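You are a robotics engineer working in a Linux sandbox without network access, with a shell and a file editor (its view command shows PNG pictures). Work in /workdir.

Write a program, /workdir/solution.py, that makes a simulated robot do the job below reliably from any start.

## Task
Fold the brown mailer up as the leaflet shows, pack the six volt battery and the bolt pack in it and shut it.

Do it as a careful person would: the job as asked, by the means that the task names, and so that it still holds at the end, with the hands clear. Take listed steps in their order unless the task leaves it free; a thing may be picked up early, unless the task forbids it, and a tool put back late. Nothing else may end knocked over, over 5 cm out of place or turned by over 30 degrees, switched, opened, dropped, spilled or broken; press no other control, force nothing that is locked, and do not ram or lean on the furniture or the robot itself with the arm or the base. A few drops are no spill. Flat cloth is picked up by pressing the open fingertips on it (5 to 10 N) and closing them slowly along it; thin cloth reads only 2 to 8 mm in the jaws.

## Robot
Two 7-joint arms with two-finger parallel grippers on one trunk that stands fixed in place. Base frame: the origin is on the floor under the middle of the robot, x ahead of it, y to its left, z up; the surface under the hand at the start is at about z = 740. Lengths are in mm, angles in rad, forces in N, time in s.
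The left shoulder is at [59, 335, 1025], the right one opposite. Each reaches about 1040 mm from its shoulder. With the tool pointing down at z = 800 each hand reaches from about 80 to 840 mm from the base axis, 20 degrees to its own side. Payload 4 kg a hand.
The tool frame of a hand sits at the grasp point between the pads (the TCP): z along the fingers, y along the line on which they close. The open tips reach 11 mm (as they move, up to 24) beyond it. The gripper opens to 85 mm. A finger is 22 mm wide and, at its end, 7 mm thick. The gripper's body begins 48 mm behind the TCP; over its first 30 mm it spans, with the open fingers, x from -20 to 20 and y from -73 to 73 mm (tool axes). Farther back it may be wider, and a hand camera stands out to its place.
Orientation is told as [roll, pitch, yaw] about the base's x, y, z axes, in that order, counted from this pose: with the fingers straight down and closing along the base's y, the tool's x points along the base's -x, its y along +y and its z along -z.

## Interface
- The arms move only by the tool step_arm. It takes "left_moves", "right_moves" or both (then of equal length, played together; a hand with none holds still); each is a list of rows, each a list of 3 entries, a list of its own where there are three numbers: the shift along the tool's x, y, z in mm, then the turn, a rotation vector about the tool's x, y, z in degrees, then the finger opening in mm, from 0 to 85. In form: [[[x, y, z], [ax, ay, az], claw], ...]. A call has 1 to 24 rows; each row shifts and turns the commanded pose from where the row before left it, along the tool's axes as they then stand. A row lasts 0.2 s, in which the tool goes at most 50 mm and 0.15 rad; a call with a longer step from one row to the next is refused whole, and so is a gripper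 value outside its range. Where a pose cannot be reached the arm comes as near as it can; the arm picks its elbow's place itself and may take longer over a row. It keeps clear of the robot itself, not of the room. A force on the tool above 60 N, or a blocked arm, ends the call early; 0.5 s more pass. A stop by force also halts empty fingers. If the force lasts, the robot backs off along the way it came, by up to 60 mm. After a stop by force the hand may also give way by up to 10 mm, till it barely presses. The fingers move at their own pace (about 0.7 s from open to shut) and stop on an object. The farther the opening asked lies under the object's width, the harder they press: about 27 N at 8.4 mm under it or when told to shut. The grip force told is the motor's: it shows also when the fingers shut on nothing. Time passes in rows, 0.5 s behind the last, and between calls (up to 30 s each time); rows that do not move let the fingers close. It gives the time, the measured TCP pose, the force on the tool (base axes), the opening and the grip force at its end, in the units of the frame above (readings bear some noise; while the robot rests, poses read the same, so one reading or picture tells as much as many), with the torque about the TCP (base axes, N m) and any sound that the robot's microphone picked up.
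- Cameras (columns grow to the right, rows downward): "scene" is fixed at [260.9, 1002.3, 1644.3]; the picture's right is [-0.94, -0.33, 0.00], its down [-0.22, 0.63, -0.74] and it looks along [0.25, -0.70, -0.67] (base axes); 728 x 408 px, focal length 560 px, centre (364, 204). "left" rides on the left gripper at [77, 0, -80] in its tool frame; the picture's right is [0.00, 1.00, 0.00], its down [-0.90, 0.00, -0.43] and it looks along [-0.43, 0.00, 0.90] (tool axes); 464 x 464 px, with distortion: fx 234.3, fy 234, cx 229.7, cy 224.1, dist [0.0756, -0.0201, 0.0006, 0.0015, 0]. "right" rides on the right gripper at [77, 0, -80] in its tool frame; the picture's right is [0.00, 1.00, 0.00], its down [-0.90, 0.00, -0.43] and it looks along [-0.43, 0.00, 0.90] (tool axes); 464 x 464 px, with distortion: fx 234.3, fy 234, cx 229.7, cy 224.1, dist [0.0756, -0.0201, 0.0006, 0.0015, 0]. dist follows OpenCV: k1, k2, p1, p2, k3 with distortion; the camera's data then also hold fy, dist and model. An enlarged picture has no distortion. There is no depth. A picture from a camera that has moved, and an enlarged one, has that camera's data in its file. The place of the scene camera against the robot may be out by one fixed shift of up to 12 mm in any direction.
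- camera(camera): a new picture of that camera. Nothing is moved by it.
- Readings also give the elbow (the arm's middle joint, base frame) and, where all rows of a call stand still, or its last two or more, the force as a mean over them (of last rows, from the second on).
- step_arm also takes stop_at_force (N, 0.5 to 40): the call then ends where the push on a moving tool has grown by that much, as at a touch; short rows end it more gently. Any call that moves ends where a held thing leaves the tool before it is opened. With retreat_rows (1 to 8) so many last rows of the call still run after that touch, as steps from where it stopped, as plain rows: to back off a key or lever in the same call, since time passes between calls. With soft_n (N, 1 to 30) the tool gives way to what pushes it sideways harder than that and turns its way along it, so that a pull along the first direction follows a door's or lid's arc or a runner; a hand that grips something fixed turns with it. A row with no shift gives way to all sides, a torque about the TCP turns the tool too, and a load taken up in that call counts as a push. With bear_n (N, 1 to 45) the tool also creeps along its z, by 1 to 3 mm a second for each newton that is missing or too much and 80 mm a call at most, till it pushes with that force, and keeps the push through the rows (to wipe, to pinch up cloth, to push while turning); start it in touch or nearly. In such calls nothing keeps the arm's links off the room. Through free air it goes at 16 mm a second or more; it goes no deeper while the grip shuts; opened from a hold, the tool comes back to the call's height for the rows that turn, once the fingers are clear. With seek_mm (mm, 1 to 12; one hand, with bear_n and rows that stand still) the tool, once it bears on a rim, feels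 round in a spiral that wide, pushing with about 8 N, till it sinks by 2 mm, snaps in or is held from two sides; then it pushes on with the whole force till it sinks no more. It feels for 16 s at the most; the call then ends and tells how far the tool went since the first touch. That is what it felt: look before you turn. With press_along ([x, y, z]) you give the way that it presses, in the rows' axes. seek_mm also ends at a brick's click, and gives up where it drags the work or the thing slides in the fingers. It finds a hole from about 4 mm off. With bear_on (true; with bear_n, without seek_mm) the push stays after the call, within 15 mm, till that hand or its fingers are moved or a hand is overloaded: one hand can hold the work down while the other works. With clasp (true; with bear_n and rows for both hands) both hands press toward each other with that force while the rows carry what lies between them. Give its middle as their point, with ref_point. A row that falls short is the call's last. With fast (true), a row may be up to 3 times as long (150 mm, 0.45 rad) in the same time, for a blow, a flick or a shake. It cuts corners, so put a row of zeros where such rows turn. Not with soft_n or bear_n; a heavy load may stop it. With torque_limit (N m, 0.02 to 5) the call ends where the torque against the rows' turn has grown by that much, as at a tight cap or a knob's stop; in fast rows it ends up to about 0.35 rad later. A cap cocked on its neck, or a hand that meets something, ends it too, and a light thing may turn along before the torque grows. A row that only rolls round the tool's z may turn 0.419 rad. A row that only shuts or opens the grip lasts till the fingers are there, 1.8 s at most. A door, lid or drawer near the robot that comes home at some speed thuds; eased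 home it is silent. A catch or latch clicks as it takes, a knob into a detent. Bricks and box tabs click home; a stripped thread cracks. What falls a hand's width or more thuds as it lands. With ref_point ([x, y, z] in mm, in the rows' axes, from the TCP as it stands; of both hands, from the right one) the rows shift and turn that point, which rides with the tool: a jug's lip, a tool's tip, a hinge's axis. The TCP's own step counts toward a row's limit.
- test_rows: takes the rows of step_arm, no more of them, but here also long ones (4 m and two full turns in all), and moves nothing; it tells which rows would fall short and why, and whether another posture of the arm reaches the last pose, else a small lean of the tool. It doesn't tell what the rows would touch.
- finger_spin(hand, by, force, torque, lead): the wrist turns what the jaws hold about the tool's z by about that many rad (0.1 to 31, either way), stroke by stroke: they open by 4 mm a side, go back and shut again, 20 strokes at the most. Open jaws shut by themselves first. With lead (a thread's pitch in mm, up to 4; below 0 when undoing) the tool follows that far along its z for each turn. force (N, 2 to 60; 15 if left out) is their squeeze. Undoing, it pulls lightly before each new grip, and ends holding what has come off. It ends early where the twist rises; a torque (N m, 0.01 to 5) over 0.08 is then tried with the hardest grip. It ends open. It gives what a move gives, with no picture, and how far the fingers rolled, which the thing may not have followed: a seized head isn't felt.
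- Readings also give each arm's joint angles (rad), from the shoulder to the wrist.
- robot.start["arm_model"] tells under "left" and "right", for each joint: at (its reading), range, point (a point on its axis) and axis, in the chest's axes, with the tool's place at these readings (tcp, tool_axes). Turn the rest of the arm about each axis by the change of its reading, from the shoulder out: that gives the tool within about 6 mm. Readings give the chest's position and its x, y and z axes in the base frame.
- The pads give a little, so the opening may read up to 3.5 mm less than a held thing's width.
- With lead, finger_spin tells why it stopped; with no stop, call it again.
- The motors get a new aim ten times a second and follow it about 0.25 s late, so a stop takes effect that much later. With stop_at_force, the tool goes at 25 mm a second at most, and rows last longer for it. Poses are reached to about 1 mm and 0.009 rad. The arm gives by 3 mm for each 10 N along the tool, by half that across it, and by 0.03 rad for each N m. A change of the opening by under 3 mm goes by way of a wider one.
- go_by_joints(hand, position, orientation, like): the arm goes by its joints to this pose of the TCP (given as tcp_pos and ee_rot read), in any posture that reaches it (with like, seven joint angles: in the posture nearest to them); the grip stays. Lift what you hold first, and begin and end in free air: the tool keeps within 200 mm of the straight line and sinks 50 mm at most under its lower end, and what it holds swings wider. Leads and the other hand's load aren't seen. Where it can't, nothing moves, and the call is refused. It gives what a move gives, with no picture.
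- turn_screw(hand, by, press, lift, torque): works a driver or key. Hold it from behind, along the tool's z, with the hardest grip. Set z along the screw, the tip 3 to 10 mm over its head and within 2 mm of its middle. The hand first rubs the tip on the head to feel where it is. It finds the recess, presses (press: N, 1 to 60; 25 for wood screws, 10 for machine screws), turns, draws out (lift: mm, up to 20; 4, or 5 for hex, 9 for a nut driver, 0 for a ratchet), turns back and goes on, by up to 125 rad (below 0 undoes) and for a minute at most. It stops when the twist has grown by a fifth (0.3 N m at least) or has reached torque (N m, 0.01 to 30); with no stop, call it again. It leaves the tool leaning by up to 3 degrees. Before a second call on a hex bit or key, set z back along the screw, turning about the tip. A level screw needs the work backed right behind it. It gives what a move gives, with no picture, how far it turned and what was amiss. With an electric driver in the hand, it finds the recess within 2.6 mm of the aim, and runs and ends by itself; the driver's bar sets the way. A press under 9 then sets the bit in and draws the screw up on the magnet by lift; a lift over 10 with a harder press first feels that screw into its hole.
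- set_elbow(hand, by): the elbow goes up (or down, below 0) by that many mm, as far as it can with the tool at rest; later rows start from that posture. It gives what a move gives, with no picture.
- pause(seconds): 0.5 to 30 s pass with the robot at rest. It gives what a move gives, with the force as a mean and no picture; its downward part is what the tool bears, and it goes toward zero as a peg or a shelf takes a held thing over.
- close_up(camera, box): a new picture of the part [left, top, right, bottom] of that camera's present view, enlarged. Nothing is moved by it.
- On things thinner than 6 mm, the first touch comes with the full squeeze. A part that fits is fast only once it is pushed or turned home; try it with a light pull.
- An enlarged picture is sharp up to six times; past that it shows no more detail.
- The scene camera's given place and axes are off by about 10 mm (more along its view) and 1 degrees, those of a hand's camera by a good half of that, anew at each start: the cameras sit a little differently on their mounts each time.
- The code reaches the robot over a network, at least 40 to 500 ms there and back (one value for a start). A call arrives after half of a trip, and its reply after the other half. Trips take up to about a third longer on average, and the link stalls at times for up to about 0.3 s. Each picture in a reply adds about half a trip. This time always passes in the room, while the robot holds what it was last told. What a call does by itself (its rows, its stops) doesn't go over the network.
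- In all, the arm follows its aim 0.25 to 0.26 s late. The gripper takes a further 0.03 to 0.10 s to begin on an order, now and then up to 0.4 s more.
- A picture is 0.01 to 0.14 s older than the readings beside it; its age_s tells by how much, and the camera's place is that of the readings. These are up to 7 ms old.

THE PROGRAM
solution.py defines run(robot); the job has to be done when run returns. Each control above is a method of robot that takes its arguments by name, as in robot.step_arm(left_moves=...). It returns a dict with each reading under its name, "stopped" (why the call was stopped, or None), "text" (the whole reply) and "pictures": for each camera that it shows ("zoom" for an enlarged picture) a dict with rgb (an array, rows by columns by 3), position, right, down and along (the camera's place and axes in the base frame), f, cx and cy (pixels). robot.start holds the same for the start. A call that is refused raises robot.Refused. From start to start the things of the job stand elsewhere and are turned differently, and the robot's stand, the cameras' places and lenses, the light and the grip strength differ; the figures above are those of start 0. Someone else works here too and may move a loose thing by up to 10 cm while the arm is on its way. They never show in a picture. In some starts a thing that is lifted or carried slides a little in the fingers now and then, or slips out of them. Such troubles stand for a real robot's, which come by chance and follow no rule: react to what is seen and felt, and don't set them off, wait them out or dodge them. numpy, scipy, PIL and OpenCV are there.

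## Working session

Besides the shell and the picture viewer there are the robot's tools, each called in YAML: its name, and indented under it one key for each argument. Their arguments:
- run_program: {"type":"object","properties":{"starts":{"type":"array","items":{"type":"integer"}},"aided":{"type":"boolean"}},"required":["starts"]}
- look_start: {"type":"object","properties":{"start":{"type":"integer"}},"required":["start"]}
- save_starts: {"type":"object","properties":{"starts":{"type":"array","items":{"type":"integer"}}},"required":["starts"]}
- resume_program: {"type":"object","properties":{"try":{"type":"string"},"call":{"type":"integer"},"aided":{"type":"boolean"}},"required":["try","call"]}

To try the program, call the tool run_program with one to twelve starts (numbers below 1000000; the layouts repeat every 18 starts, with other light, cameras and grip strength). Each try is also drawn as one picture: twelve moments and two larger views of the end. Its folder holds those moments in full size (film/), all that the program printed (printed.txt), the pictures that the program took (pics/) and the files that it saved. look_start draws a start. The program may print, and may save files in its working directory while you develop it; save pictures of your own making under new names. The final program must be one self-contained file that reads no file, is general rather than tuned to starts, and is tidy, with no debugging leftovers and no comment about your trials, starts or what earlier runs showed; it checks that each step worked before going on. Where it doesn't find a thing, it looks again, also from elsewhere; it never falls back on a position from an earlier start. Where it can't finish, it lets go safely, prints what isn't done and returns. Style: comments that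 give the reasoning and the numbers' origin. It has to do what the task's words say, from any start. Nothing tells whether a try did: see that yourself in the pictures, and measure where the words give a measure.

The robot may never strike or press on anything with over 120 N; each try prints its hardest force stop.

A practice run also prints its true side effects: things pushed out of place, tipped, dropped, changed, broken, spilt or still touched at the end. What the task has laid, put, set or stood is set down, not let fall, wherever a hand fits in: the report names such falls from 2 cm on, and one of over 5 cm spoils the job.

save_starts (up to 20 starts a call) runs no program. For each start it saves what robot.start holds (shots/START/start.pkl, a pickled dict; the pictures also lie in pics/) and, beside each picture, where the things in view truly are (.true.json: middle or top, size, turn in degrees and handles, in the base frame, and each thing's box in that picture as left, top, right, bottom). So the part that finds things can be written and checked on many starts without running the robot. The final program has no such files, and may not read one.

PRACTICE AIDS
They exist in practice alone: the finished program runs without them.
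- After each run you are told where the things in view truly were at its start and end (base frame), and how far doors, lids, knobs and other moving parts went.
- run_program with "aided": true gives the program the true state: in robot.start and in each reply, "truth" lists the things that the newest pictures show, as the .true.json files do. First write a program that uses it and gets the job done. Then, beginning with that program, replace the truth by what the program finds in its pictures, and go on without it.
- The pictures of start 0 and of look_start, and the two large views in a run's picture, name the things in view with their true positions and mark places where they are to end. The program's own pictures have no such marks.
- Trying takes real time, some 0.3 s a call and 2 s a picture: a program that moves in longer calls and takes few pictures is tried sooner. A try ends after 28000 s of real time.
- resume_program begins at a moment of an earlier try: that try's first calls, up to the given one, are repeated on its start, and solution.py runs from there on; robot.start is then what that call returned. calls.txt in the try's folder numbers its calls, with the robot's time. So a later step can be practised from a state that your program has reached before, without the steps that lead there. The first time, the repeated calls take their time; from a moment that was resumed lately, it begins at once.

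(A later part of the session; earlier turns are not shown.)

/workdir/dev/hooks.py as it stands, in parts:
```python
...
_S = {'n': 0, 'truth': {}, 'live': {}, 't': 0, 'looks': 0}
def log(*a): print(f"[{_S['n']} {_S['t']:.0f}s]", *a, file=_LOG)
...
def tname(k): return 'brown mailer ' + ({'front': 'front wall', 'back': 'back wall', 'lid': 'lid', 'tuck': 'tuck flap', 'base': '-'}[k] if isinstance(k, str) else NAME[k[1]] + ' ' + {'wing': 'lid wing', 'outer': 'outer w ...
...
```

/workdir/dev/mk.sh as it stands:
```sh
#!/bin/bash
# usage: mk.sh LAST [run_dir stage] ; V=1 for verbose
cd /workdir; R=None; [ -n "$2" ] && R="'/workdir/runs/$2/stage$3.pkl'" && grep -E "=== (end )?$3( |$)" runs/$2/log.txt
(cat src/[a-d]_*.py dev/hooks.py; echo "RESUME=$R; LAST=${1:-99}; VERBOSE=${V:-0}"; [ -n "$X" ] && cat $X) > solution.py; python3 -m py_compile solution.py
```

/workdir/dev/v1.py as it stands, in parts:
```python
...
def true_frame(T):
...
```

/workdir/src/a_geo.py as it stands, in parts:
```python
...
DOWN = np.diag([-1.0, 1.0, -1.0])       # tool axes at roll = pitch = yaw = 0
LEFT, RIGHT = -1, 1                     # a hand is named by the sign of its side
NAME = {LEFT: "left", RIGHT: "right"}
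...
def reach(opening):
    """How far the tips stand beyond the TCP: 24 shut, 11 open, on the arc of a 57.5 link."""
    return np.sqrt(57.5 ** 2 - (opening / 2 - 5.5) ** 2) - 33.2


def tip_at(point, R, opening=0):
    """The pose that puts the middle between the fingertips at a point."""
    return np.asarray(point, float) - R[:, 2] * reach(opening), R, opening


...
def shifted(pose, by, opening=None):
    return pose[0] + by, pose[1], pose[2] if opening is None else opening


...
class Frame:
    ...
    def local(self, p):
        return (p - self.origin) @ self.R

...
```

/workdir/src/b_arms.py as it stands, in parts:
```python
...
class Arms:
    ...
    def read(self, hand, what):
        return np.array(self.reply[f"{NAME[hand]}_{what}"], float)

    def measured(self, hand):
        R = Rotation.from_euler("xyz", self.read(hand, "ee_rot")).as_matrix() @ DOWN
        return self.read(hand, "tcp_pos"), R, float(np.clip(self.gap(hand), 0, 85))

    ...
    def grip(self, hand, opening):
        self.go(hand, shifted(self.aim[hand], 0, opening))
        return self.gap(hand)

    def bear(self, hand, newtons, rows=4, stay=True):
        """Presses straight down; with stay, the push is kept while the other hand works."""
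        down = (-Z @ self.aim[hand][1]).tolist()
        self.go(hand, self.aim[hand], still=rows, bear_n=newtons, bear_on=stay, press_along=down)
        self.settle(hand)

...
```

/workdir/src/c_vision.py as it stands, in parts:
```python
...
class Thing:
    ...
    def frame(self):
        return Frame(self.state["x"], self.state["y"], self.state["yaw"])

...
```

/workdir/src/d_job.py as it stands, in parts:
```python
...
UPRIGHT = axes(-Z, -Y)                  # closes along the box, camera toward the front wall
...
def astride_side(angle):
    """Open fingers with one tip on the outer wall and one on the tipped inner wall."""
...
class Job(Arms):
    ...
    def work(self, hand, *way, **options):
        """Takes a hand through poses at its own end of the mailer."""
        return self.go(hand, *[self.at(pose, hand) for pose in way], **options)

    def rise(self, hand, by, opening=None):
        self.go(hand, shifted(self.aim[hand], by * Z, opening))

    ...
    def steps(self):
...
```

```bash
cd /workdir; cat dev/hooks.py; cat dev/v1.py; cat dev/x.py; cat dev/chk.py; nproc; free -g
```

```text
# ======== development hooks (never part of the final program) ========
import pickle, os, sys, time, traceback
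np.set_printoptions(precision=1, suppress=True, linewidth=250)
_src = open('/workdir/dev/v1.py').read()
exec(_src[_src.index('def overlay'):_src.index("if __name__")])
_LOG = open('log.txt', 'w', buffering=1)
_S = {'n': 0, 'truth': {}, 'live': {}, 't': 0, 'looks': 0}
def log(*a): print(f"[{_S['n']} {_S['t']:.0f}s]", *a, file=_LOG)
class Proxy:
    def __init__(s, r): s.r = r; s.start = r.start; s.Refused = r.Refused
    def __getattr__(s, k):
        f = getattr(s.r, k)
        def g(**kw):
            r = f(**kw); _S['n'] += 1; _S['t'] = r.get('time', _S['t'])
            if r.get('pictures'):
                t = {x['name']: x for x in r.get('truth') or []}; _S['live'].update(t); _S['truth'].update(t)
            if r.get('stopped'): log('STOP', sys._getframe(2).f_code.co_name, sys._getframe(3).f_code.co_name, r['stopped'][8:70])
            for l in r['text'].splitlines():
                if 'pictures' not in k and k not in ('camera', 'close_up') and not l.startswith(('left_', 'right_', 'chest', 'time', 'left ', 'right ', 'stopped')) and l != 'taken': log('TEXT', sys._getframe(3).f_code.co_name, l[:200])
            if k == 'step_arm' and VERBOSE:
                log('   ', *[f"{h[0]} F{np.array(r[h+'_ft_force'])} g{r[h+'_finger_gap']}" for h in ('left', 'right') if h + '_moves' in kw])
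            return r
        return g
def short(k): return {'front': 'F', 'back': 'B'}.get(k, k) if isinstance(k, str) else 'lr'[k[1] > 0] + {'front ear': 'fe', 'back ear': 'be', 'wing': 'w', 'outer': 'o', 'top': 't', 'inner': 'i'}[k[0]]
def tname(k): return 'brown mailer ' + ({'front': 'front wall', 'back': 'back wall', 'lid': 'lid', 'tuck': 'tuck flap', 'base': '-'}[k] if isinstance(k, str) else NAME[k[1]] + ' ' + {'wing': 'lid wing', 'outer': 'outer wall', 'top': 'wall top', 'inner': 'inner wall'}.get(k[0], k[0]))
def report(j, tag):
    T = _S['live']; st = j.mailer.state; o = f"{tag} {j.mailer.frame.xyt}"
    if any('mailer' in k for k in T):
        try: o += f" err{wrap(j.mailer.frame.xyt - true_frame(T))} tilt{T.get('brown mailer', {}).get('tilt')}"
        except Exception: pass
    for k in PANELS:
        t = T.get(tname(k), {}).get('now')
        if abs(st[k]) > 3 or abs(t or 0) > 3: o += f" {short(k)}={st[k]:.0f}" + (f"/{t:.0f}" if t is not None else '')
    log(o)
_View = View
class View(_View):
    def __init__(s, c, p): super().__init__(c, p); s.pic = p
_views = Job.views
def views(j, thing): j.dbg = _views(j, thing); return j.dbg
Job.views = views
def save_overlay(j, name, things):
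    ims = [cv2.resize(i, (i.shape[1] * 640 // i.shape[0], 640), interpolation=cv2.INTER_AREA) for i in overlay(j.dbg, [v.pic for v in j.dbg], things)]
    cv2.imwrite(f'{name}.jpg', np.hstack(ims))
_look = Job.look
def look(j, *a, **k):
    _S['live'] = {}; before = dict(j.mailer.state); t0 = time.process_time()
    try: return _look(j, *a, **k)
    finally:
      report(j, f"look {sys._getframe(1).f_code.co_name} mf{misfit(j.mailer, j.dbg):.3f} u{max(j.unsure['x'], j.unsure['y']):.1f} c{time.process_time() - t0:.1f}")
      save_overlay(j, f"look{_S['n']:03d}", [j.mailer])
Job.look = look
_find = Job.find
def find(j, h, *a, **k):
    _S['live'] = {}; r = _find(j, h, *a, **k); it = j.items[h]; t = _S['live'].get({LEFT: 'six volt battery', RIGHT: 'bolt pack'}[h])
    log('find', it.name, it.frame.xyt, t and wrap(it.frame.xyt - vec(*t['centre'][:2], t['yaw']), 180)); return r
Job.find = find
def run(robot):
    p = Proxy(robot)
    if RESUME:
        j = Job.__new__(Job); d, S = pickle.load(open(RESUME, 'rb')); _S.update(S); j.__dict__.update(revive(d)); j.robot = p; first = S['stage']
    else: j = Job(p); first = 0
    for i, (name, step) in enumerate(j.steps()):
        if not first <= i < LAST: continue
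        _S['stage'] = i; pickle.dump((freeze(j), _S), open(f'stage{i}.pkl', 'wb')); log(f'=== {i} {name}')
        try: step()
        except Exception as e:
            log('FAILED', name, repr(e), '' if isinstance(e, Failed) else traceback.format_exc()); print('FAILED', name, repr(e)); return
        if i == 0:
            report(j, 'survey'); log('edges', j.near_edge, j.far_edge, *[c.error for c in j.cameras.values()]); cv2.imwrite('free.png', j.free.astype('u1') * 255)
    _S['stage'] = i + 1 if LAST > i else LAST; pickle.dump((freeze(j), _S), open(f"stage{_S['stage']}.pkl", 'wb')); log('=== end', _S['stage']); print('done')
def freeze(j):
    d = {k: v for k, v in j.__dict__.items() if k not in ('robot', 'dbg', 'scene', 'cameras', 'mailer', 'items')}
    d['reply'] = {k: v for k, v in j.reply.items() if k != 'pictures'}
    d['_'] = (j.scene.pic, {k: c.__dict__ for k, c in j.cameras.items()}, j.mailer.state, {h: i.__dict__ for h, i in j.items.items()})
    return d
def revive(d):
    pic, cams, st, its = d.pop('_')
    def mk(cls, v): o = cls.__new__(cls); o.__dict__.update(v); return o
    d['cameras'] = {k: mk(Camera, v) for k, v in cams.items()}; d['scene'] = View(d['cameras']['scene'], pic)
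    d['mailer'] = Mailer(); d['mailer'].state.update(st); d['items'] = {h: mk(Thing, v) for h, v in its.items()}
    return d
import sys,time,pickle,json,glob
exec(''.join(open(f'/workdir/src/{n}.py').read() for n in('a_geo','b_arms','c_vision')))
np.set_printoptions(precision=2,suppress=True,linewidth=200)
def overlay(views,pics,things):
    out=[]
    for v,p in zip(views,pics):
        im=p['rgb'].copy()
        if p.get('dist') is not None: im=cv2.undistort(im,np.array([[v.f[0],0,v.c[0]],[0,v.f[1],v.c[1]],[0,0,1]]),np.array(p['dist'],float))
        im=cv2.resize(im[...,::-1],None,fx=2,fy=2,interpolation=cv2.INTER_CUBIC)
        for t in things:
            _,e,px=v.draw(t.solids(t.state))
            for a,b in e: cv2.line(im,tuple(np.round((px[a]*2+.5)*16).astype(int).tolist()),tuple(np.round((px[b]*2+.5)*16).astype(int).tolist()),(255,255,0),1,cv2.LINE_AA,4)
            for q in v.border(t.colour)[0]: im[min(int(q[1]*2+1),im.shape[0]-1),min(int(q[0]*2+1),im.shape[1]-1)]=(0,0,255)
        out.append(im)
    return out
PIV={'left outer wall':(-93.3,0),'right outer wall':(93.3,0),'back wall':(0,54),'front wall':(0,-54)}
FLAT={'left inner wall':(-201.6,0),'right inner wall':(201.6,0),'lid':(0,174.4),'tuck flap':(0,257.2),'left back ear':(-113.8,86.5),'right back ear':(113.8,86.5),'left front ear':(-113.8,-86.8),'right front ear':(113.8,-86.8),'left lid wing':(-107,174.2),'right lid wing':(107,174.2)}
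def true_frame(T):
    m=T.get('brown mailer'); src=[];dst=[];ax=[]
    if m: src.append((0,0)); dst.append(m['centre'][:2])
    for n,p in PIV.items():
        t=T.get('brown mailer '+n)
        if t: src.append(p); dst.append(t['pivot'][:2]); d=unit(p); ax.append(np.arctan2(t['axis'][1],t['axis'][0])-np.arctan2(-d[0],d[1]))
    for n,p in FLAT.items():
        t=T.get('brown mailer '+n)
        if t and t['centre'][2]<743.5 and abs(t['now'])<2: src.append(p); dst.append(t['centre'][:2])
    src=np.array(src,float);dst=np.array(dst,float); a=src-src.mean(0); c=dst-dst.mean(0)
    z=((c[:,0]+1j*c[:,1])*(a[:,0]-1j*a[:,1])).sum()+sum(np.exp(1j*x) for x in ax)*100**2
    if m: z+=np.exp(1j*np.radians(m['yaw']))*55**2
    yaw=np.degrees(np.angle(z)); o=dst.mean(0)-rot(Z,yaw)[:2,:2]@src.mean(0)
    return vec(o[0],o[1],yaw)
if __name__=='__main__':
  for s in (0,4,5,7,16):
    st,P=pickle.load(open(f'runs/033_start{s}/views.pkl','rb'))
    T={t['name']:t for f in glob.glob(f'shots/{s}/pics/*.true.json') for t in json.load(open(f))['things']}
    C={n:Camera(n,vec(8,8,8,.6,.6,.6)*(2 if n=='scene' else 1)) for n in('left','right','scene')}
    P=P+list(st.items()); t0=time.time()
    V=[View(C[n],p) for n,p in P]; m=Mailer(); t1=time.time()
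    search(m,V[:2],range(300,700,16),range(-220,221,16),range(0,360,10)); t2=time.time(); s0=m.frame.xyt
    fit(m,V,{'x':30,'y':30,'yaw':20},gates=(24,16,12,10)); s1=m.frame.xyt
    sd=fit(m,V,{'x':30,'y':30,'yaw':20},C.values()); t3=time.time()
    tr=true_frame(T); print(s,tr,wrap(s0-tr),wrap(s1-tr),wrap(m.frame.xyt-tr),np.array(list(sd.values())),'misfit %.3f'%misfit(m,V),'t %.1f %.1f %.1f'%(t1-t0,t2-t1,t3-t2))
    for c in C.values(): print('   ',c.name,c.error,c.table_hue)
    its=[Thing('six volt battery','green',(97,48,24)),Thing('bolt pack','yellow',(66,40,18))]
    for it in its:
        t0=time.time(); search(it,V[:2],range(250,760,10),range(-580,580,10),range(0,180,30)); sd=fit(it,V,{'x':30,'y':30,'yaw':30}); t=T[it.name]
        print('   ',it.name,wrap(it.frame.xyt-vec(*t['centre'][:2],t['yaw']),180),np.array(list(sd.values())),'%.3f'%misfit(it,V),'t %.1f'%(time.time()-t0))
    if s==0: o=overlay(V,[p for n,p in P],[m]+its); cv2.imwrite('tmp/a.png',np.hstack([o[0],o[3]]))
def load(d,lo=0,hi=9999):
    out=[]
    for f in sorted(glob.glob(f'/workdir/runs/{d}/pics/*.png')):
        n,c=f.split('/')[-1][:-4].split('_')[:2]
        if lo<=int(n)<=hi:
            p=json.load(open(f[:-4]+'.json')); p['rgb']=cv2.imread(f)[...,::-1].copy(); out.append(('scene' if c=='zoom' else c,p))
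    return out
def exp(j):
    def tf():
        _S['live']={}; j.robot.camera(camera='scene'); j.robot.camera(camera='left'); return true_frame(_S['live'])
    j.stand_by(LEFT,RIGHT); M=j.mailer.frame
    touch=tip_at(M.point((0,20,3)),DOWN); j.travel({LEFT:shifted(touch,90*Z)}); j.press(LEFT,touch,5,stay=False)
    for N,d in ((4,vec(0,50,0)),(10,vec(0,50,0)),(20,vec(0,-60,0))):
        j.bear(LEFT,N,stay=False); a=tf(); j.go(LEFT,shifted(j.aim[LEFT],d),step=10,bear_n=N); log(N,j.force(LEFT),tf()-a); j.settle(LEFT)
    j.rise(LEFT,100); M=Frame(*tf())
    P={LEFT:tip_at(M.point((170,0,3)),DOWN),RIGHT:tip_at(M.point((-170,0,3)),DOWN)}
    j.travel({h:shifted(p,90*Z) for h,p in P.items()}); j.move({h:[shifted(p,2*Z)] for h,p in P.items()})
    for N,t in ((6,30),(12,-60)):
        j.move({h:[j.aim[h]] for h in P},still=6,bear_n=N); a=tf()
        j.move({h:[shifted(j.aim[h],turned(j.aim[h],M.origin,Z,x)[0]-j.aim[h][0]) for x in np.linspace(0,t,8)] for h in P},step=15,bear_n=N); log(N,t,j.force(LEFT),j.force(RIGHT),tf()-a)
Job.steps=lambda j:[('x',lambda:exp(j))]*3
import sys; sys.path.insert(0,'/workdir/dev')
from lib import *
from scipy.spatial import cKDTree
def grid_box(x0,x1,y0,y1,z0,z1,st=4):
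    g=[np.linspace(a,b,max(2,int(abs(b-a)/st)+1)) for a,b in((x0,x1),(y0,y1),(z0,z1))]
    P=np.stack(np.meshgrid(*g,indexing='ij'),-1); m=np.ones(P.shape[:3],bool); m[1:-1,1:-1,1:-1]=False
    return P[m]
def caps(a,b,r,w):
    o=[]
    for t in np.linspace(0,1,10):
        c=a+(b-a)*t
        for q in np.linspace(0,2*np.pi,10,endpoint=False):
            for x in np.linspace(-w,w,7): o.append((x,c[0]+r*np.cos(q),c[1]+r*np.sin(q)))
    return np.array(o)
_G={}
def gripper(g):
    g=round(g)
    if g in _G: return _G[g]
    e=ext(g); F=A(g/2+7.8,e-44.5); Q=F+A(18,-6.5); S=A(12.7,-77); D=A(30.6,-83.5); K=D+(Q-(S+A(17.9,-6.5)))*0
    ph=np.radians(39-46*g/85); K=D+31.7*A(np.cos(ph),np.sin(ph))
    parts={}
    for s in(1,-1):
        m=A(1,s,1); n='+' if s>0 else '-'
        parts['pad'+n]=grid_box(-11,11,g/2,g/2+7.5,e-37.5,e,2.5)*m
        parts['link'+n]=np.r_[caps(F,Q,6,13.5),caps(Q,K,6,13.5),caps(D,K,8,13.5),caps(S,F,6,19.5)]*m
    parts['palm']=grid_box(-20,20,-25,25,-78,-48)
    parts['body']=grid_box(-38,38,-42,42,-200,-72,6)
    parts['block']=grid_box(-53,-30,-22,22,-100,-65)
    parts['cam']=grid_box(62,92,-14,14,-97,-66)
    parts['vis']=grid_box(30,79,-42,42,-150,-115,6)
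    parts['wrist']=grid_box(-42,42,-42,42,-350,-200,10)
    _G[g]=parts; return parts
def panels(a):
    """name -> (polygon in flat frame, 4x4)"""
    def hinge(T,p,ax,d):
        H=np.eye(4); Q=rax(ax,d); p=A(p[0],p[1],1.5); H[:3,:3]=Q; H[:3,3]=p-Q@p; return T@H
    I=np.eye(4); o={}; rect=lambda x0,x1,y0,y1:[(x0,y0),(x1,y0),(x1,y1),(x0,y1)]
    o['base']=(rect(-93.3,93.3,-54,54),I)
    TF=hinge(I,(0,-54),(-1,0,0),a.get('F',0)); TB=hinge(I,(0,54),(1,0,0),a.get('B',0))
    TL=hinge(TB,(0,122),(1,0,0),a.get('lid',0)); TT=hinge(TL,(0,227),(1,0,0),a.get('tuck',0))
    o['F']=(rect(-90,90,-122,-54),TF); o['B']=(rect(-90,90,54,122),TB); o['lid']=(rect(-83,83,122,227),TL)
    o['tuck']=([(-78,227),(78,227),(78,266),(71.6,281.6),(56,288),(-56,288),(-71.6,281.6),(-78,266)],TT)
    ear=[(90,56.5),(136.5,56.5),(140.3,60),(140.3,103),(116,118),(90,119.5)]
    wing=[(83,125),(95,127.5),(110,136),(125,150),(141.5,170),(141.5,199),(83,220)]
    for s,n in((1,'r'),(-1,'l')):
        ax=(0,-s,0); M=lambda P,k=1:[(s*x,k*y) for x,y in P]
        o[n+'fe']=(M(ear,-1),hinge(TF,(s*90,0),ax,a.get(n+'fe',0))); o[n+'be']=(M(ear),hinge(TB,(s*90,0),ax,a.get(n+'be',0)))
        o[n+'lw']=(M(wing),hinge(TL,(s*82,0),ax,a.get(n+'lw',0)))
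        T1=hinge(I,(s*93.3,0),ax,a.get(n+'ow',0)); T2=hinge(T1,(s*161.3,0),ax,a.get(n+'wt',0)); T3=hinge(T2,(s*168.2,0),ax,a.get(n+'iw',0))
        o[n+'ow']=(M(rect(93.3,161.3,-55.5,55.5)),T1); o[n+'wt']=(M(rect(161.3,168.2,-53,53)),T2); o[n+'iw']=(M([(168.2,-51),(234.3,-48.2),(234.3,48.2),(168.2,51)]),T3)
    return o
def sd(P,poly,T):
    q=(P-T[:3,3])@T[:3,:3]; V=np.array(poly,float); E=np.roll(V,-1,0)-V
    d=q[:,None,:2]-V; t=np.clip((d*E).sum(-1)/(E*E).sum(-1),0,1); dd=np.linalg.norm(d-t[...,None]*E,axis=-1).min(1)
    y=q[:,1:2]; c=((V[:,1]>y)!=(V[:,1]+E[:,1]>y))&(q[:,:1]<V[:,0]+(y-V[:,1])*E[:,0]/np.where(E[:,1]==0,1e-9,E[:,1]))
    dd=np.where(c.sum(1)%2==1,0,dd); dz=np.maximum(abs(q[:,2]-1.5)-1.5,0)
    return np.hypot(dd,dz)
def check(pose,a,lim=8,other=None):
    p,R,g=pose; out={}
    G={k:v@R.T+p for k,v in gripper(g).items()}
    for n,(poly,T) in panels(a).items():
        for k,P in G.items():
            d=sd(P,poly,T).min()
            if d<lim: out[f'{k}/{n}']=round(d,1)
    for k,P in G.items():
        if P[:,2].min()<lim: out[k+'/table']=round(P[:,2].min(),1)
    if other:
        O=np.concatenate(list(gripper(other[2]).values()))@other[1].T+other[0]
        out['other']=round(cKDTree(O).query(np.concatenate(list(G.values())))[0].min())
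    return ' '.join(f'{k}={v}' for k,v in out.items())
def hand(az,lean,cam):
    """hand leaning toward azimuth az (deg, where the wrist is), camera toward azimuth cam"""
    t=np.radians(lean); back=rz(az)@A(np.sin(t),0,np.cos(t)); return tool(-back,rz(cam)@A(1,0,0))
def corner_on(c,n,R,g=0,z=None):
    """closed tip face placed so that its corner farthest along n is in the plane through c"""
    cs=[R@A(x,y,0) for x in(-11,11) for y in(-7.5,7.5)]; k=max(k@n for k in cs)
    return c-n*k-R[:,2]*24,R,g
2
               total        used        free      shared  buff/cache   available
Mem:               3           0           3           0           0           3
Swap:              0           0           0
```

```bash
cd /workdir; ls runs/037_start17 | head -80 | tr '\n' ' '; echo; sed -n '/=== 7/,$p' runs/037_start17/log.txt | cut -c1-260
```

```text
calls.txt film film.png free.png log.txt look052.jpg look063.jpg look067.jpg look076.jpg look083.jpg look090.jpg look104.jpg look108.jpg look117.jpg look121.jpg look128.jpg look140.jpg look149.jpg look163.jpg look174.jpg pics printed.txt solution.py stage0.pkl stage1.pkl stage2.pkl stage3.pkl stage4.pkl stage5.pkl stage6.pkl stage7.pkl 
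[163 362s] === 7 folding the left side
[164 367s]     l F[-1.1  1.1 -0.4] g0.1
[165 368s]     l F[0.2 0.  0. ] g0.1
[166 370s]     l F[0.  0.4 0.2] g0.1
[167 373s]     l F[0.6 0.  0.1] g0.1
[168 375s]     r F[1.  0.  0.3] g2.7
[169 376s]     l F[ 0.6  0.1 -0.3] g0.1
[170 377s]     l F[ 1.   0.1 -0.7] g0.1 r F[-1.2 -0.5  3.3] g2.7
[171 379s]     r F[-2.6 -1.5 11.2] g2.7
[174 379s] look raise_side mf0.000 u0.2 c0.3 [467.2   1.  -89.8] err[-0.8 -0.8  0.2] tilt0 F=91/90 B=86/86 lfe=92 lbe=92/94 lo=19/18 lt=6/8 li=6/7 rfe=92/96 rbe=96/96
[175 385s]     l F[-0.2  0.1  2. ] g0.1
[176 387s]     l F[-0.4 -0.4  0.1] g0.1
[177 390s]     l F[ 0.4 -0.1 -0.6] g70.3
[178 391s]     l F[-0.7  0.2  2. ] g70.3
[179 393s]     r F[-3.6 -3.4 24.6] g3.1
[180 397s] STOP go work in row 11 (left hand): the held thing left the tool; the comma
[180 397s]     l F[ 1.7 -1.1  0.7] g34.9
[181 398s]     l F[ 1.3 -1.1  1.3] g34.1
[182 399s]     l F[-0.9 -0.4  3.1] g26.3
[183 400s]     l F[ 1.9 -0.3 -3.9] g25.4
[184 401s]     l F[-0.9  0.4 -4.3] g20.8
[185 403s]     l F[-0.3 -1.4 -6.1] g16.3
[186 404s] STOP go work in row 1 (left hand): the held thing left the tool; the comman
[186 404s]     l F[ 0.4  0.8 -0.1] g10.4
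[187 405s]     l F[2.5 1.2 0.7] g10.4
[188 407s]     l F[ 0.4  2.5 -4.3] g9.2
[189 408s]     l F[-0.4  1.2 -8.1] g9.2
[190 410s]     l F[-3.5  7.4 19.7] g9.7
[191 412s]     l F[-0.2 -1.   0.5] g40.4
[192 413s]     l F[-0.3 -0.5  0.5] g40.4
[193 415s]     l F[0.  0.3 0.5] g0.0
[194 417s]     l F[-4.   1.4 20.2] g0.0
[195 418s]     l F[-0.6 -0.1 -0.4] g0.0
[196 419s]     l F[-0.1 15.6 22.4] g54.3
[197 421s]     l F[ 2.3 18.3 13.2] g34.0
[198 422s]     l F[ 3.  17.4 13.1] g34.0
[199 424s]     l F[ 1.3 21.  21.9] g36.6
[200 425s]     l F[-0.1 -0.2  0. ] g39.7
[201 426s]     l F[-0.2  0.2  0.3] g39.6
[202 427s]     l F[ 0.  -0.7 -0.7] g0.1
[203 429s]     l F[-1.7  1.9 11.5] g0.1
[204 430s]     l F[-0.2 -0.6  0.5] g0.1
[205 432s]     l F[ 0.   0.3 -0.5] g50.0
[206 433s]     l F[-0.1 -3.1  0. ] g3.4
[207 434s]     l F[ 0.3 -3.6 -0.1] g3.4
[208 436s]     l F[-5.2  0.4 24.2] g2.8
[209 439s]     l F[0.6 0.1 0.3] g40.0
[210 440s]     l F[0.1 0.4 0.8] g40.0
[211 441s]     l F[ 0.5 -1.  -0.2] g0.0
[212 444s]     l F[-0.5  0.2 19.3] g0.0
[213 445s]     l F[-0.4 -0.1 -0.8] g0.0
[214 446s]     l F[-0.1 -0.5  0.3] g50.5
[215 448s]     l F[ 0.1 -1.6  2.2] g3.0
[216 448s]     l F[ 0.1 -2.6  1.4] g3.0
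[216 448s] FAILED folding the left side Failed('the left side did not click home') 
```

```bash
cd /workdir; sed -n '/=== 7/,/=== 9/p' runs/037_start4/log.txt | cut -c1-230; ls tmp | head -50 | tr '\n' ' '
```

```text
[162 358s] === 7 folding the left side
[163 364s]     l F[-0.5  1.1  0.4] g0.2
[164 366s]     l F[0.4 0.2 0. ] g0.2
[165 367s]     l F[ 0.9 -0.9  0. ] g0.2
[166 369s]     l F[ 0.4  0.  -1.1] g0.2
[167 371s]     r F[0.1 0.  1.7] g2.8
[168 372s]     l F[ 0.8  0.1 -0.1] g0.2
[169 373s]     l F[-0.2  0.7  0.5] g0.2 r F[-0.3 -1.6  2.6] g2.8
[170 375s]     r F[-1.3 -1.4 12.6] g2.8
[173 375s] look raise_side mf0.000 u0.4 c0.3 [467.1   4.9 -90.1] err[-0.9  0.1 -0.1] tilt0 F=91/90 B=87/87 lfe=92 lbe=92/92 lo=19/18 lt=7/8 li=6/7 rfe=92/96 rbe=94/92
[174 380s]     l F[ 0.  -0.5  1.4] g0.2
[175 383s]     l F[-0.9 -0.7  0.4] g0.2
[176 385s]     l F[0.6 0.  0.4] g70.9
[177 386s]     l F[ 0.8  0.9 -0.2] g70.9
[178 388s]     r F[-2.8 -1.8 27.2] g2.8
[179 391s]     l F[-0.3  1.4  3.1] g32.9
[180 392s]     l F[-1.1  4.4 13.8] g24.5
[181 393s]     l F[-1.1  2.1  8.7] g24.6
[182 395s]     l F[2.2 1.8 1.8] g21.6
[183 397s]     l F[1.9 2.7 1.1] g14.2
[184 398s]     l F[ 1.2  2.4 -0.2] g9.8
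[185 400s]     l F[-0.4  3.7 -3.9] g9.3
[186 401s]     l F[-0.3  2.6 -8. ] g9.3
[187 402s]     l F[-3.   6.8 23.7] g9.6
[188 404s]     l F[ 0.1 -0.3 -0.8] g40.2
[189 405s]     l F[-0.4  0.1 -1.2] g40.2
[190 407s]     l F[0.6 0.3 0.6] g0.0
[191 409s] TEXT bear heard: click, click
[191 409s]     l F[-3.3  1.8 20.1] g0.0
[192 410s]     l F[ 0.4 -0.5  0.3] g0.0
[192 410s] === 8 folding the right side
[193 411s]     r F[-0.4 -0.6 -0.6] g49.6
[194 413s]     r F[-0.6 -0.2  0.6] g49.6
[195 418s]     r F[-0.8  0.4  0.5] g60.8
[196 422s]     r F[ 0.6  0.1 -0.3] g60.8
[199 422s] look fold_right_side mf0.000 u0.2 c0.2 [468.5   6.6 -90. ] err[-1.5  0.9  0.1] tilt0 F=90/90 B=87/87 lfe=92/90 lbe=92/90 lo=91/90 lt=90/93 li=90/86 rfe=92/96 rbe=94/92
[200 425s]     l F[ 0.5  0.  -0.4] g39.8
[201 426s]     l F[-0.8 -0.6  0.1] g39.8
[202 428s]     l F[-0.2  0.5  1.4] g9.4
[205 428s] look fold_right_side mf0.002 u0.2 c0.2 [467.8   7.5 -89.9] err[-2.1  0.8  0.2] tilt0 F=89/90 B=86/87 lfe=92/90 lbe=92/90 lo=91/90 lt=90/93 li=90/88 rfe=92/96 rbe=94/92
[206 432s]     r F[ 1.2  0.2 -0.8] g0.2
[207 434s]     l F[0.4 0.  0.3] g9.4
[208 435s]     r F[-0.3 -0.3  0.2] g0.2
[209 436s]     l F[0.5 0.  0.6] g9.4 r F[ 0.5 -0.5 -0.6] g0.2
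[210 438s]     l F[-1.2  1.  13. ] g9.4
[213 438s] look raise_side mf0.002 u0.3 c0.3 [469.    6.9 -89.7] err[-1.8  1.5  0.2] tilt1 F=90/90 B=86/87 lfe=92/90 lbe=92/90 lo=91/90 lt=90/93 li=90/87 rfe=92 rbe=95 ro=25/16 rt=1/8 ri=0/7
[214 444s]     r F[-1.   0.3  1.7] g0.2
[215 446s]     r F[-1.   0.4  0.7] g0.2
[216 447s]     r F[0.  0.4 0.2] g70.7
[217 449s]     r F[-0.2  0.3  1.5] g70.7
[218 451s]     l F[-2.6  3.1 28. ] g9.4
[219 454s] STOP go work in row 11 (right hand): the held thing left the tool; the comm
[219 454s]     r F[0.2 0.2 0.2] g34.7
[220 455s]     r F[0.7 0.3 3.1] g34.7
[221 457s]     r F[-2.   0.9  3.4] g27.0
[222 458s]     r F[-2.1 -1.4  0.6] g23.7
[223 460s]     r F[-1.2 -0.5 -2.2] g20.2
[224 461s] STOP go work in row 1 (right hand): the held thing left the tool; the comma
[224 461s]     r F[ 0.2 -0.7 -0.2] g14.0
[225 462s]     r F[ 0.  -2.9  1.5] g14.3
[226 464s]     r F[ 0.2 -1.7 -1.3] g10.3
[227 465s]     r F[-0.6 -3.1 -3.8] g9.7
[228 466s]     r F[-1.1 -1.8 -7.1] g9.7
[229 468s]     r F[-4.3 -9.5 12.1] g9.7
[230 470s]     r F[-0.6  0.3  0.1] g40.4
[231 472s]     r F[ 0.6  0.5 -0.2] g40.4
[232 474s]     r F[ 0.2 -0.1 -0.3] g0.1
[233 476s] TEXT bear heard: click, click
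[233 476s]     r F[-3.8 -3.  18.7] g0.1
[234 477s]     r F[-0.4 -0.1 -0.6] g0.1
[235 478s]     l F[-0.2 -0.5 -0.3] g40.3
[236 480s]     l F[ 0.1  0.2 -0.1] g40.3
[237 482s]     l F[-0.2 -0.8  0.2] g60.4 r F[-0.2  0.  -0.2] g59.9
[240 482s] look fold_right_side mf0.000 u0.2 c0.4 [471.8   6.1 -89.7] err[-0.8  1.1 -0.1] tilt0 F=89 B=87 lfe=92/90 lbe=92/90 lw=3/1 lo=90/90 lt=90/93 li=90/86 rfe=92/90 rbe=95 ro=90/90 rt=90/91 ri=90/88
[240 482s] === 9 packing the battery
a.png c.py g.png r.py rect.png sc0.png sc1.png sc2.png t.py t1.py 
```

View /workdir/runs/037_start17/film.png

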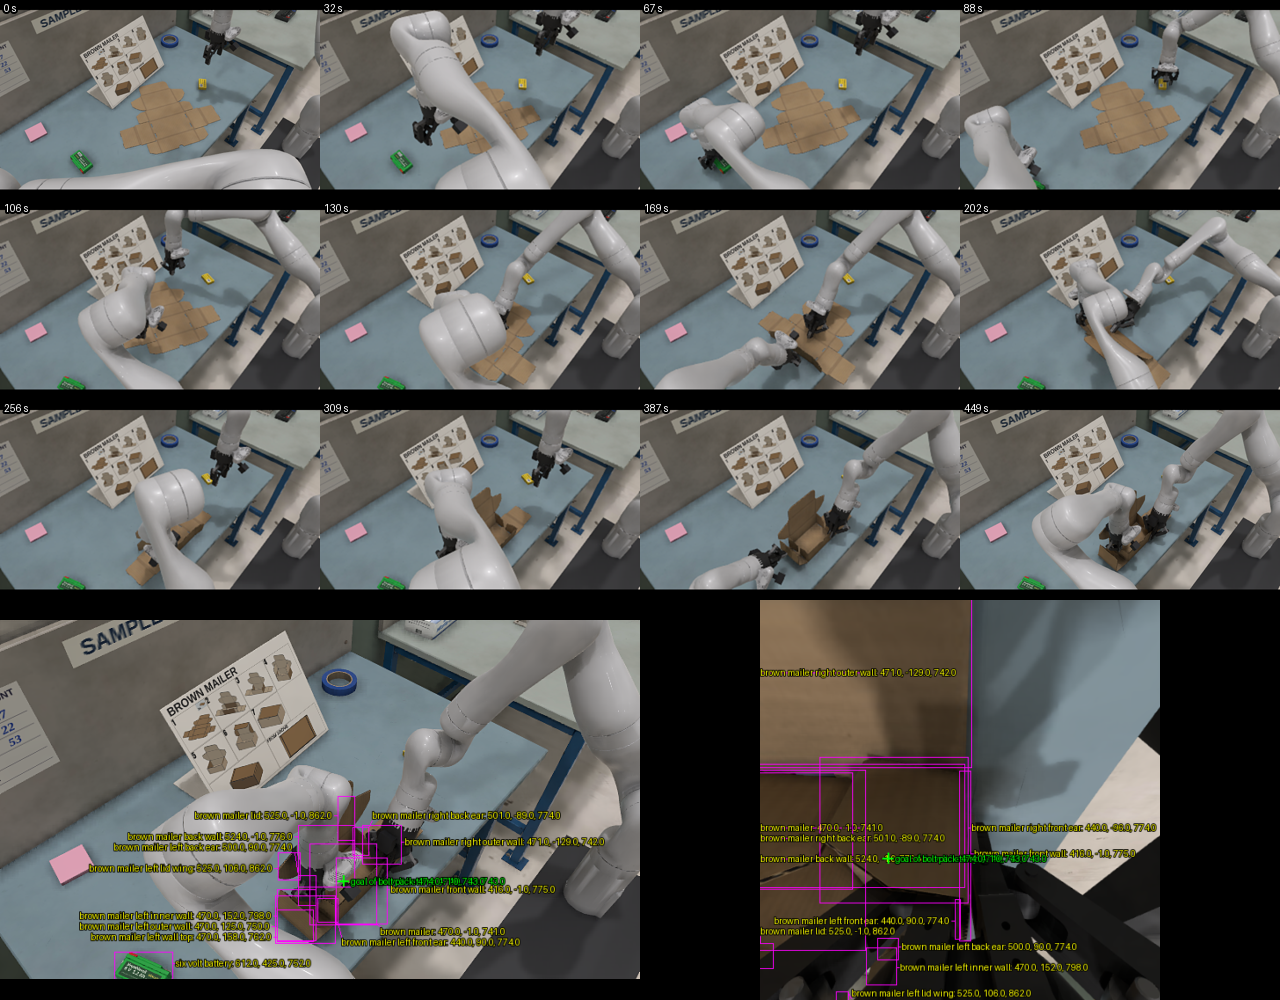

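```bash
cd /workdir; ls runs/037_start17/film; sed -n '160,200p' runs/037_start17/calls.txt | cut -c1-200; cat runs/037_start17/printed.txt | tail; ls start0/pics
```

```text
00_0s.png
01_32s.png
02_67s.png
03_88s.png
04_106s.png
05_130s.png
06_169s.png
07_202s.png
08_256s.png
09_309s.png
10_387s.png
11_449s.png
160 361.5 s step_arm
161 361.8 s camera
162 362.2 s camera
163 362.7 s close_up
164 366.6 s step_arm
165 368.3 s step_arm
166 370.5 s step_arm
167 373.4 s step_arm
168 374.7 s step_arm
169 375.7 s step_arm
170 376.9 s step_arm
171 378.7 s step_arm
172 379.0 s camera
173 379.5 s camera
174 379.9 s close_up
175 384.6 s step_arm
176 387.1 s step_arm
177 389.5 s step_arm
178 391.3 s step_arm
179 393.1 s step_arm
180 396.6 s step_arm
181 397.6 s step_arm
182 398.6 s step_arm
183 399.6 s step_arm
184 401.1 s step_arm
185 402.6 s step_arm
186 404.3 s step_arm
187 405.3 s step_arm
188 406.8 s step_arm
189 408.4 s step_arm
190 409.8 s step_arm
191 412.1 s step_arm
192 413.4 s step_arm
193 414.7 s step_arm
194 416.9 s step_arm
195 417.9 s step_arm
196 419.3 s step_arm
197 420.8 s step_arm
198 421.9 s step_arm
199 423.5 s step_arm
200 424.7 s step_arm
FAILED folding the left side Failed('the left side did not click home')
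000_left.json
000_left.png
000_right.json
000_right.png
000_scene.json
000_scene.png
```

```bash
cd /workdir; python3 - <<'E'
import re
s=open('dev/hooks.py').read()
s=s.replace("""            if k == 'step_arm' and VERBOSE:
                log('   ', *[f"{h[0]} F{np.array(r[h+'_ft_force'])} g{r[h+'_finger_gap']}" for h in ('left', 'right') if h + '_moves' in kw])
""","""            if k == 'step_arm' and VERBOSE:
                log('   ', *[f"{h[0]} F{np.array(r[h+'_ft_force'])} g{r[h+'_finger_gap']}" + (f" tip{local_tip(r, h)}" if VERBOSE > 1 else '') for h in ('left', 'right') if h + '_moves' in kw], s.trace() if TRACE else '')
""")
s=s.replace("def short(k)","""    def trace(s):
        T = {}
        for c in ('scene', 'left', 'right'):
            T.update({x['name']: x for x in s.r.camera(camera=c).get('truth') or []}); _S['n'] += 1
            if all(tname(k) in T for k in TRACE): break
        o = ' '.join(f"{short(k)}={T[tname(k)]['now']:.0f}" for k in TRACE if tname(k) in T)
        try: f = true_frame(T); _S['tf'] = f; o += f" {f}"
        except Exception: pass
        return o + f" t{T.get('brown mailer', {}).get('tilt')}"
TRACE = []; JOB = []
def local_tip(r, h):
    R = Rotation.from_euler('xyz', r[h + '_ee_rot']).as_matrix() @ DOWN
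    return JOB[0].mailer.frame.local(np.array(r[h + '_tcp_pos']) + R[:, 2] * reach(min(85, r[h + '_finger_gap'])))
def adopt(j):
    j.reply = j.robot.start; j.aim = {h: j.measured(h) for h in NAME}
def short(k)""",1)
s=s.replace("    for i, (name, step) in enumerate(j.steps()):","    JOB.append(j)\n    for i, (name, step) in enumerate(j.steps()):")
open('dev/hooks.py','w').write(s)
E
cat > dev/x.py <<'E'
def exp(j):
    global TRACE
    hand=LEFT; self=j
    adopt(j); j.aim[RIGHT]=j.aim[RIGHT][:2]+(0,); j.aim[LEFT]=j.aim[LEFT][:2]+(0,)
    j.mailer.state.update(x=467.2,y=1.0,yaw=-89.8)
    TRACE=[(n,hand) for n in ('outer','top','inner','front ear','back ear')]+['front','back']
    log(j.robot.trace())
    self.work(hand, shifted(astride_side(60), 85 * X), still=2)
    self.work(hand, astride_side(60), step=20)
    self.bear(-hand, 28)
    self.work(hand, *[astride_side(a) for a in range(75, 151, 15)], step=20)
    for opening, z in ((26, 18), (22, 21), (18, 25), (14, 29), (10, 33), (5, 35), (0, 38)):
        self.work(hand, tip_at((95 - max(opening, 10) / 2, 0, z), UPRIGHT, opening))
    self.work(hand, tip_at((90, 0, 20), UPRIGHT), step=6)
    self.grip(hand, 40)
    self.work(hand, tip_at((90, 0, 100), UPRIGHT, 40))
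    self.work(hand, tip_at((89, 0, 90), UPRIGHT), tip_at((89, 0, 76), UPRIGHT))
    self.bear(hand, 20, rows=6, stay=False)
    self.rise(hand, 30)
Job.steps=lambda j:[('x',lambda:exp(j))]*20
E
V=2 X=dev/x.py dev/mk.sh 8 037_start17 7
```

```text
[163 362s] === 7 folding the left side
```

resume_program:
  try: "037_start17"
  call: 176
  aided: true

```text
start 17: the program ran to its end; ended at 424 s after 37 calls; force stops 0; side effects: post box front is still touched; post box right front ear is still touched; picture: runs/038_start17/film.png
truly, at the start (base frame, mm): brown mailer middle [527.0, -59.0, 741.0], turned -117.0 degrees; six volt battery middle [675.0, 338.0, 752.0], turned -2.0 degrees; brown mailer inside top [531.0, -61.0, 743.0], turned -117.0 degrees; bolt pack middle [579.0, -372.0, 749.0], turned 127.0 degrees; brown mailer right inner wall middle [434.0, -238.0, 741.0], turned to 0.0 degrees (shut 90.0, open 0.0); brown mailer right back ear middle [552.0, -200.0, 741.0], turned to 0.0 degrees (shut 90.0, open 0.0); brown mailer right lid wing middle [633.0, -235.0, 741.0], turned to 0.0 degrees (shut 90.0, open 0.0); brown mailer right wall top middle [451.0, -206.0, 741.0], turned to 0.0 degrees (shut 90.0, open 0.0); brown mailer right outer wall middle [468.0, -173.0, 741.0], turned to -0.0 degrees (shut 90.0, open 0.0); brown mailer back wall middle [605.0, -100.0, 741.0], turned to -0.0 degrees (shut 90.0, open 0.0); brown mailer right front ear middle [398.0, -121.0, 741.0], turned to -0.0 degrees (shut 90.0, open 0.0); brown mailer lid middle [682.0, -140.0, 741.0], turned to -0.0 degrees (shut 90.0, open 0.0); brown mailer tuck flap middle [755.0, -178.0, 741.0], turned to -0.0 degrees (shut 90.0, open 0.0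); brown mailer front wall middle [449.0, -19.0, 741.0], turned to 0.0 degrees (shut 90.0, open 0.0); brown mailer left lid wing middle [731.0, -44.0, 741.0], turned to 0.0 degrees (shut 90.0, open 0.0); brown mailer left back ear middle [656.0, 2.0, 741.0], turned to 0.0 degrees (shut 90.0, open 0.0)
truly, at the end (base frame, mm): brown mailer middle [471.0, 5.0, 743.0], turned -90.0 degrees; six volt battery middle [613.0, 425.0, 752.0], turned -160.0 degrees; brown mailer inside top [475.0, 5.0, 744.0], turned -90.0 degrees; brown mailer right front ear middle [439.0, -92.0, 774.0], turned to 72.9 degrees (shut 90.0, open 0.0); brown mailer left wall top middle [470.0, 95.0, 811.0], turned to 93.0 degrees (shut 90.0, open 0.0); brown mailer front wall middle [417.0, 5.0, 776.0], turned to 90.1 degrees (shut 90.0, open 0.0); brown mailer left inner wall middle [471.0, 92.0, 777.0], turned to 86.4 degrees (shut 90.0, open 0.0); brown mailer left outer wall middle [471.0, 99.0, 777.0], turned to 89.6 degrees (shut 90.0, open 0.0); brown mailer left front ear middle [441.0, 95.0, 775.0], turned to 90.0 degrees (shut 90.0, open 0.0); brown mailer right outer wall middle [470.0, -122.0, 743.0], turned to 1.0 degrees (shut 90.0, open 0.0); brown mailer left lid wing middle [563.0, 111.0, 859.0], turned to 1.2 degrees (shut 90.0, open 0.0); brown mailer right back ear middle [512.0, -84.0, 782.0], turned to 93.3 degrees (shut 90.0, open 0.0); brown mailer left back ear middle [547.0, 115.0, 771.0], turned to -29.8 degrees (shut 90.0, open 0.0); brown mailer right wall top middle [470.0, -160.0, 743.0], turned to 0.8 degrees (shut 90.0, open 0.0); brown mailer lid middle [563.0, 4.0, 858.0], turned to 0.7 degrees (shut 90.0, open 0.0); brown mailer back wall middle [536.0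, 5.0, 776.0], turned to 70.7 degrees (shut 90.0, open 0.0)
truly, parts that move: brown mailer right inner wall turns from 90 (shut) to 0 (open) degrees: 0 at the start, 0 to 0.4 on the way, 0.4 at the end; brown mailer right back ear turns from 90 (shut) to 0 (open) degrees: 0 at the start, -37.3 to 158.5 on the way, 93.3 at the end; brown mailer right lid wing turns from 90 (shut) to 0 (open) degrees: 0 at the start, 0 to 0 on the way, 0 at the end; brown mailer right wall top turns from 90 (shut) to 0 (open) degrees: 0 at the start, 0 to 0.9 on the way, 0.8 at the end; brown mailer right outer wall turns from 90 (shut) to 0 (open) degrees: -0 at the start, -0 to 10 on the way, 1 at the end; brown mailer back wall turns from 90 (shut) to 0 (open) degrees: -0 at the start, -0.3 to 150.4 on the way, 70.7 at the end; brown mailer right front ear turns from 90 (shut) to 0 (open) degrees: -0 at the start, -22.2 to 155.2 on the way, 72.9 at the end; brown mailer lid turns from 90 (shut) to 0 (open) degrees: -0 at the start, -0.1 to 9.1 on the way, 0.7 at the end
done
```

```bash
cd /workdir; cut -c1-230 runs/038_start17/log.txt
```

```text
[163 362s] === 7 x
[164 362s] lo=42 lt=43 li=2 lfe=100 lbe=-27 F=90 B=79 [470.   8. -90.] t0
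[166 390s]     l F[ 0.2  0.3 -1.2] g70.3 tip[-162.8   -1.3   63.4] lo=50 lt=46 li=2 lfe=100 lbe=-27 F=90 B=79 [470.   8. -90.] t0
[168 392s]     l F[0.9 7.5 3.5] g71.8 tip[-79.5   3.   68.3] lo=91 lt=53 li=2 lfe=101 lbe=-32 F=91 B=72 [471.    6.6 -90.6] t1
[170 394s]     r F[-2.9 -4.5 23.4] g3.1 tip[ 50.7 -51.1  29.3] lo=91 lt=53 li=2 lfe=101 lbe=-32 F=91 B=71 [471.    6.6 -90.6] t1
[172 398s]     l F[-0.9  5.4  5.4] g36.4 tip[-81.2   3.6  33.7] lo=90 lt=98 li=43 lfe=97 lbe=-30 F=91 B=71 [471.2   6.  -90.7] t1
[174 400s]     l F[0.2 6.6 6.5] g28.8 tip[-85.1   3.6  24.4] lo=90 lt=99 li=58 lfe=95 lbe=-30 F=91 B=71 [471.6   6.  -90.7] t1
[176 402s]     l F[0.3 4.5 0.5] g25.9 tip[-86.7   3.6  24. ] lo=90 lt=98 li=62 lfe=94 lbe=-30 F=91 B=70 [471.6   6.  -90.7] t2
[178 404s]     l F[ 0.5  6.1 -4.1] g23.8 tip[-87.9   3.   26.4] lo=89 lt=95 li=67 lfe=90 lbe=-31 F=91 B=70 [471.    6.  -90.6] t2
[180 405s]     l F[ 0.2  5.1 -4.1] g20.8 tip[-89.4   2.4  28.7] lo=89 lt=86 li=81 lfe=90 lbe=-30 F=91 B=70 [471.    6.  -90.5] t2
[182 407s]     l F[ 0.4  4.3 -4.5] g15.2 tip[-91.9   1.7  32.9] lo=89 lt=74 li=99 lfe=90 lbe=-30 F=91 B=69 [470.8   6.  -90.3] t3
[184 409s]     l F[ 0.4  5.  -4.8] g9.4 tip[-94.1   2.   33.6] lo=90 lt=69 li=111 lfe=90 lbe=-30 F=91 B=69 [470.8   6.  -90.4] t3
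[186 411s]     l F[ 0.5  4.7 -5.7] g9.4 tip[-94.    1.2  36.1] lo=90 lt=69 li=111 lfe=90 lbe=-30 F=91 B=69 [470.8   6.  -90.1] t3
[188 413s]     l F[-0.1  9.1  9.6] g9.4 tip[-94.1   3.3  28. ] lo=90 lt=71 li=109 lfe=90 lbe=-29 F=91 B=70 [471.2   5.4 -90.7] t1
[190 415s]     l F[ 0.6 -0.2 -0.3] g40.1 tip[-93.4   3.5  29.1] lo=90 lt=77 li=102 lfe=90 lbe=-29 F=90 B=69 [471.    5.4 -90.6] t1
[194 417s]     l F[-0.7  0.8 -0.7] g40.1 tip[-87.3  -0.2  93.9] lo=90 lt=77 li=102 lfe=90 lbe=-29 F=90 B=70 [470.8   5.4 -90.5] t1
[196 420s]     l F[ 0.2 -1.2  1.1] g0.0 tip[-87.8  -1.   75.7] lo=90 lt=77 li=102 lfe=90 lbe=-29 F=90 B=70 [470.8   5.4 -90.5] t1
[197 422s] TEXT bear heard: click, click
[198 422s]     l F[-1.6  2.7 19.5] g0.0 tip[-87.3   0.6  69.1] lo=90 lt=94 li=86 lfe=90 lbe=-27 F=90 B=71 [471.2   5.  -90.7] t1
[200 424s]     l F[-0.8  0.1 -0.8] g0.0 tip[-88.2   1.6  87.9] lo=90 lt=93 li=86 lfe=90 lbe=-30 F=90 B=71 [471.    5.4 -90.6] t1
[200 424s] === end 8
```

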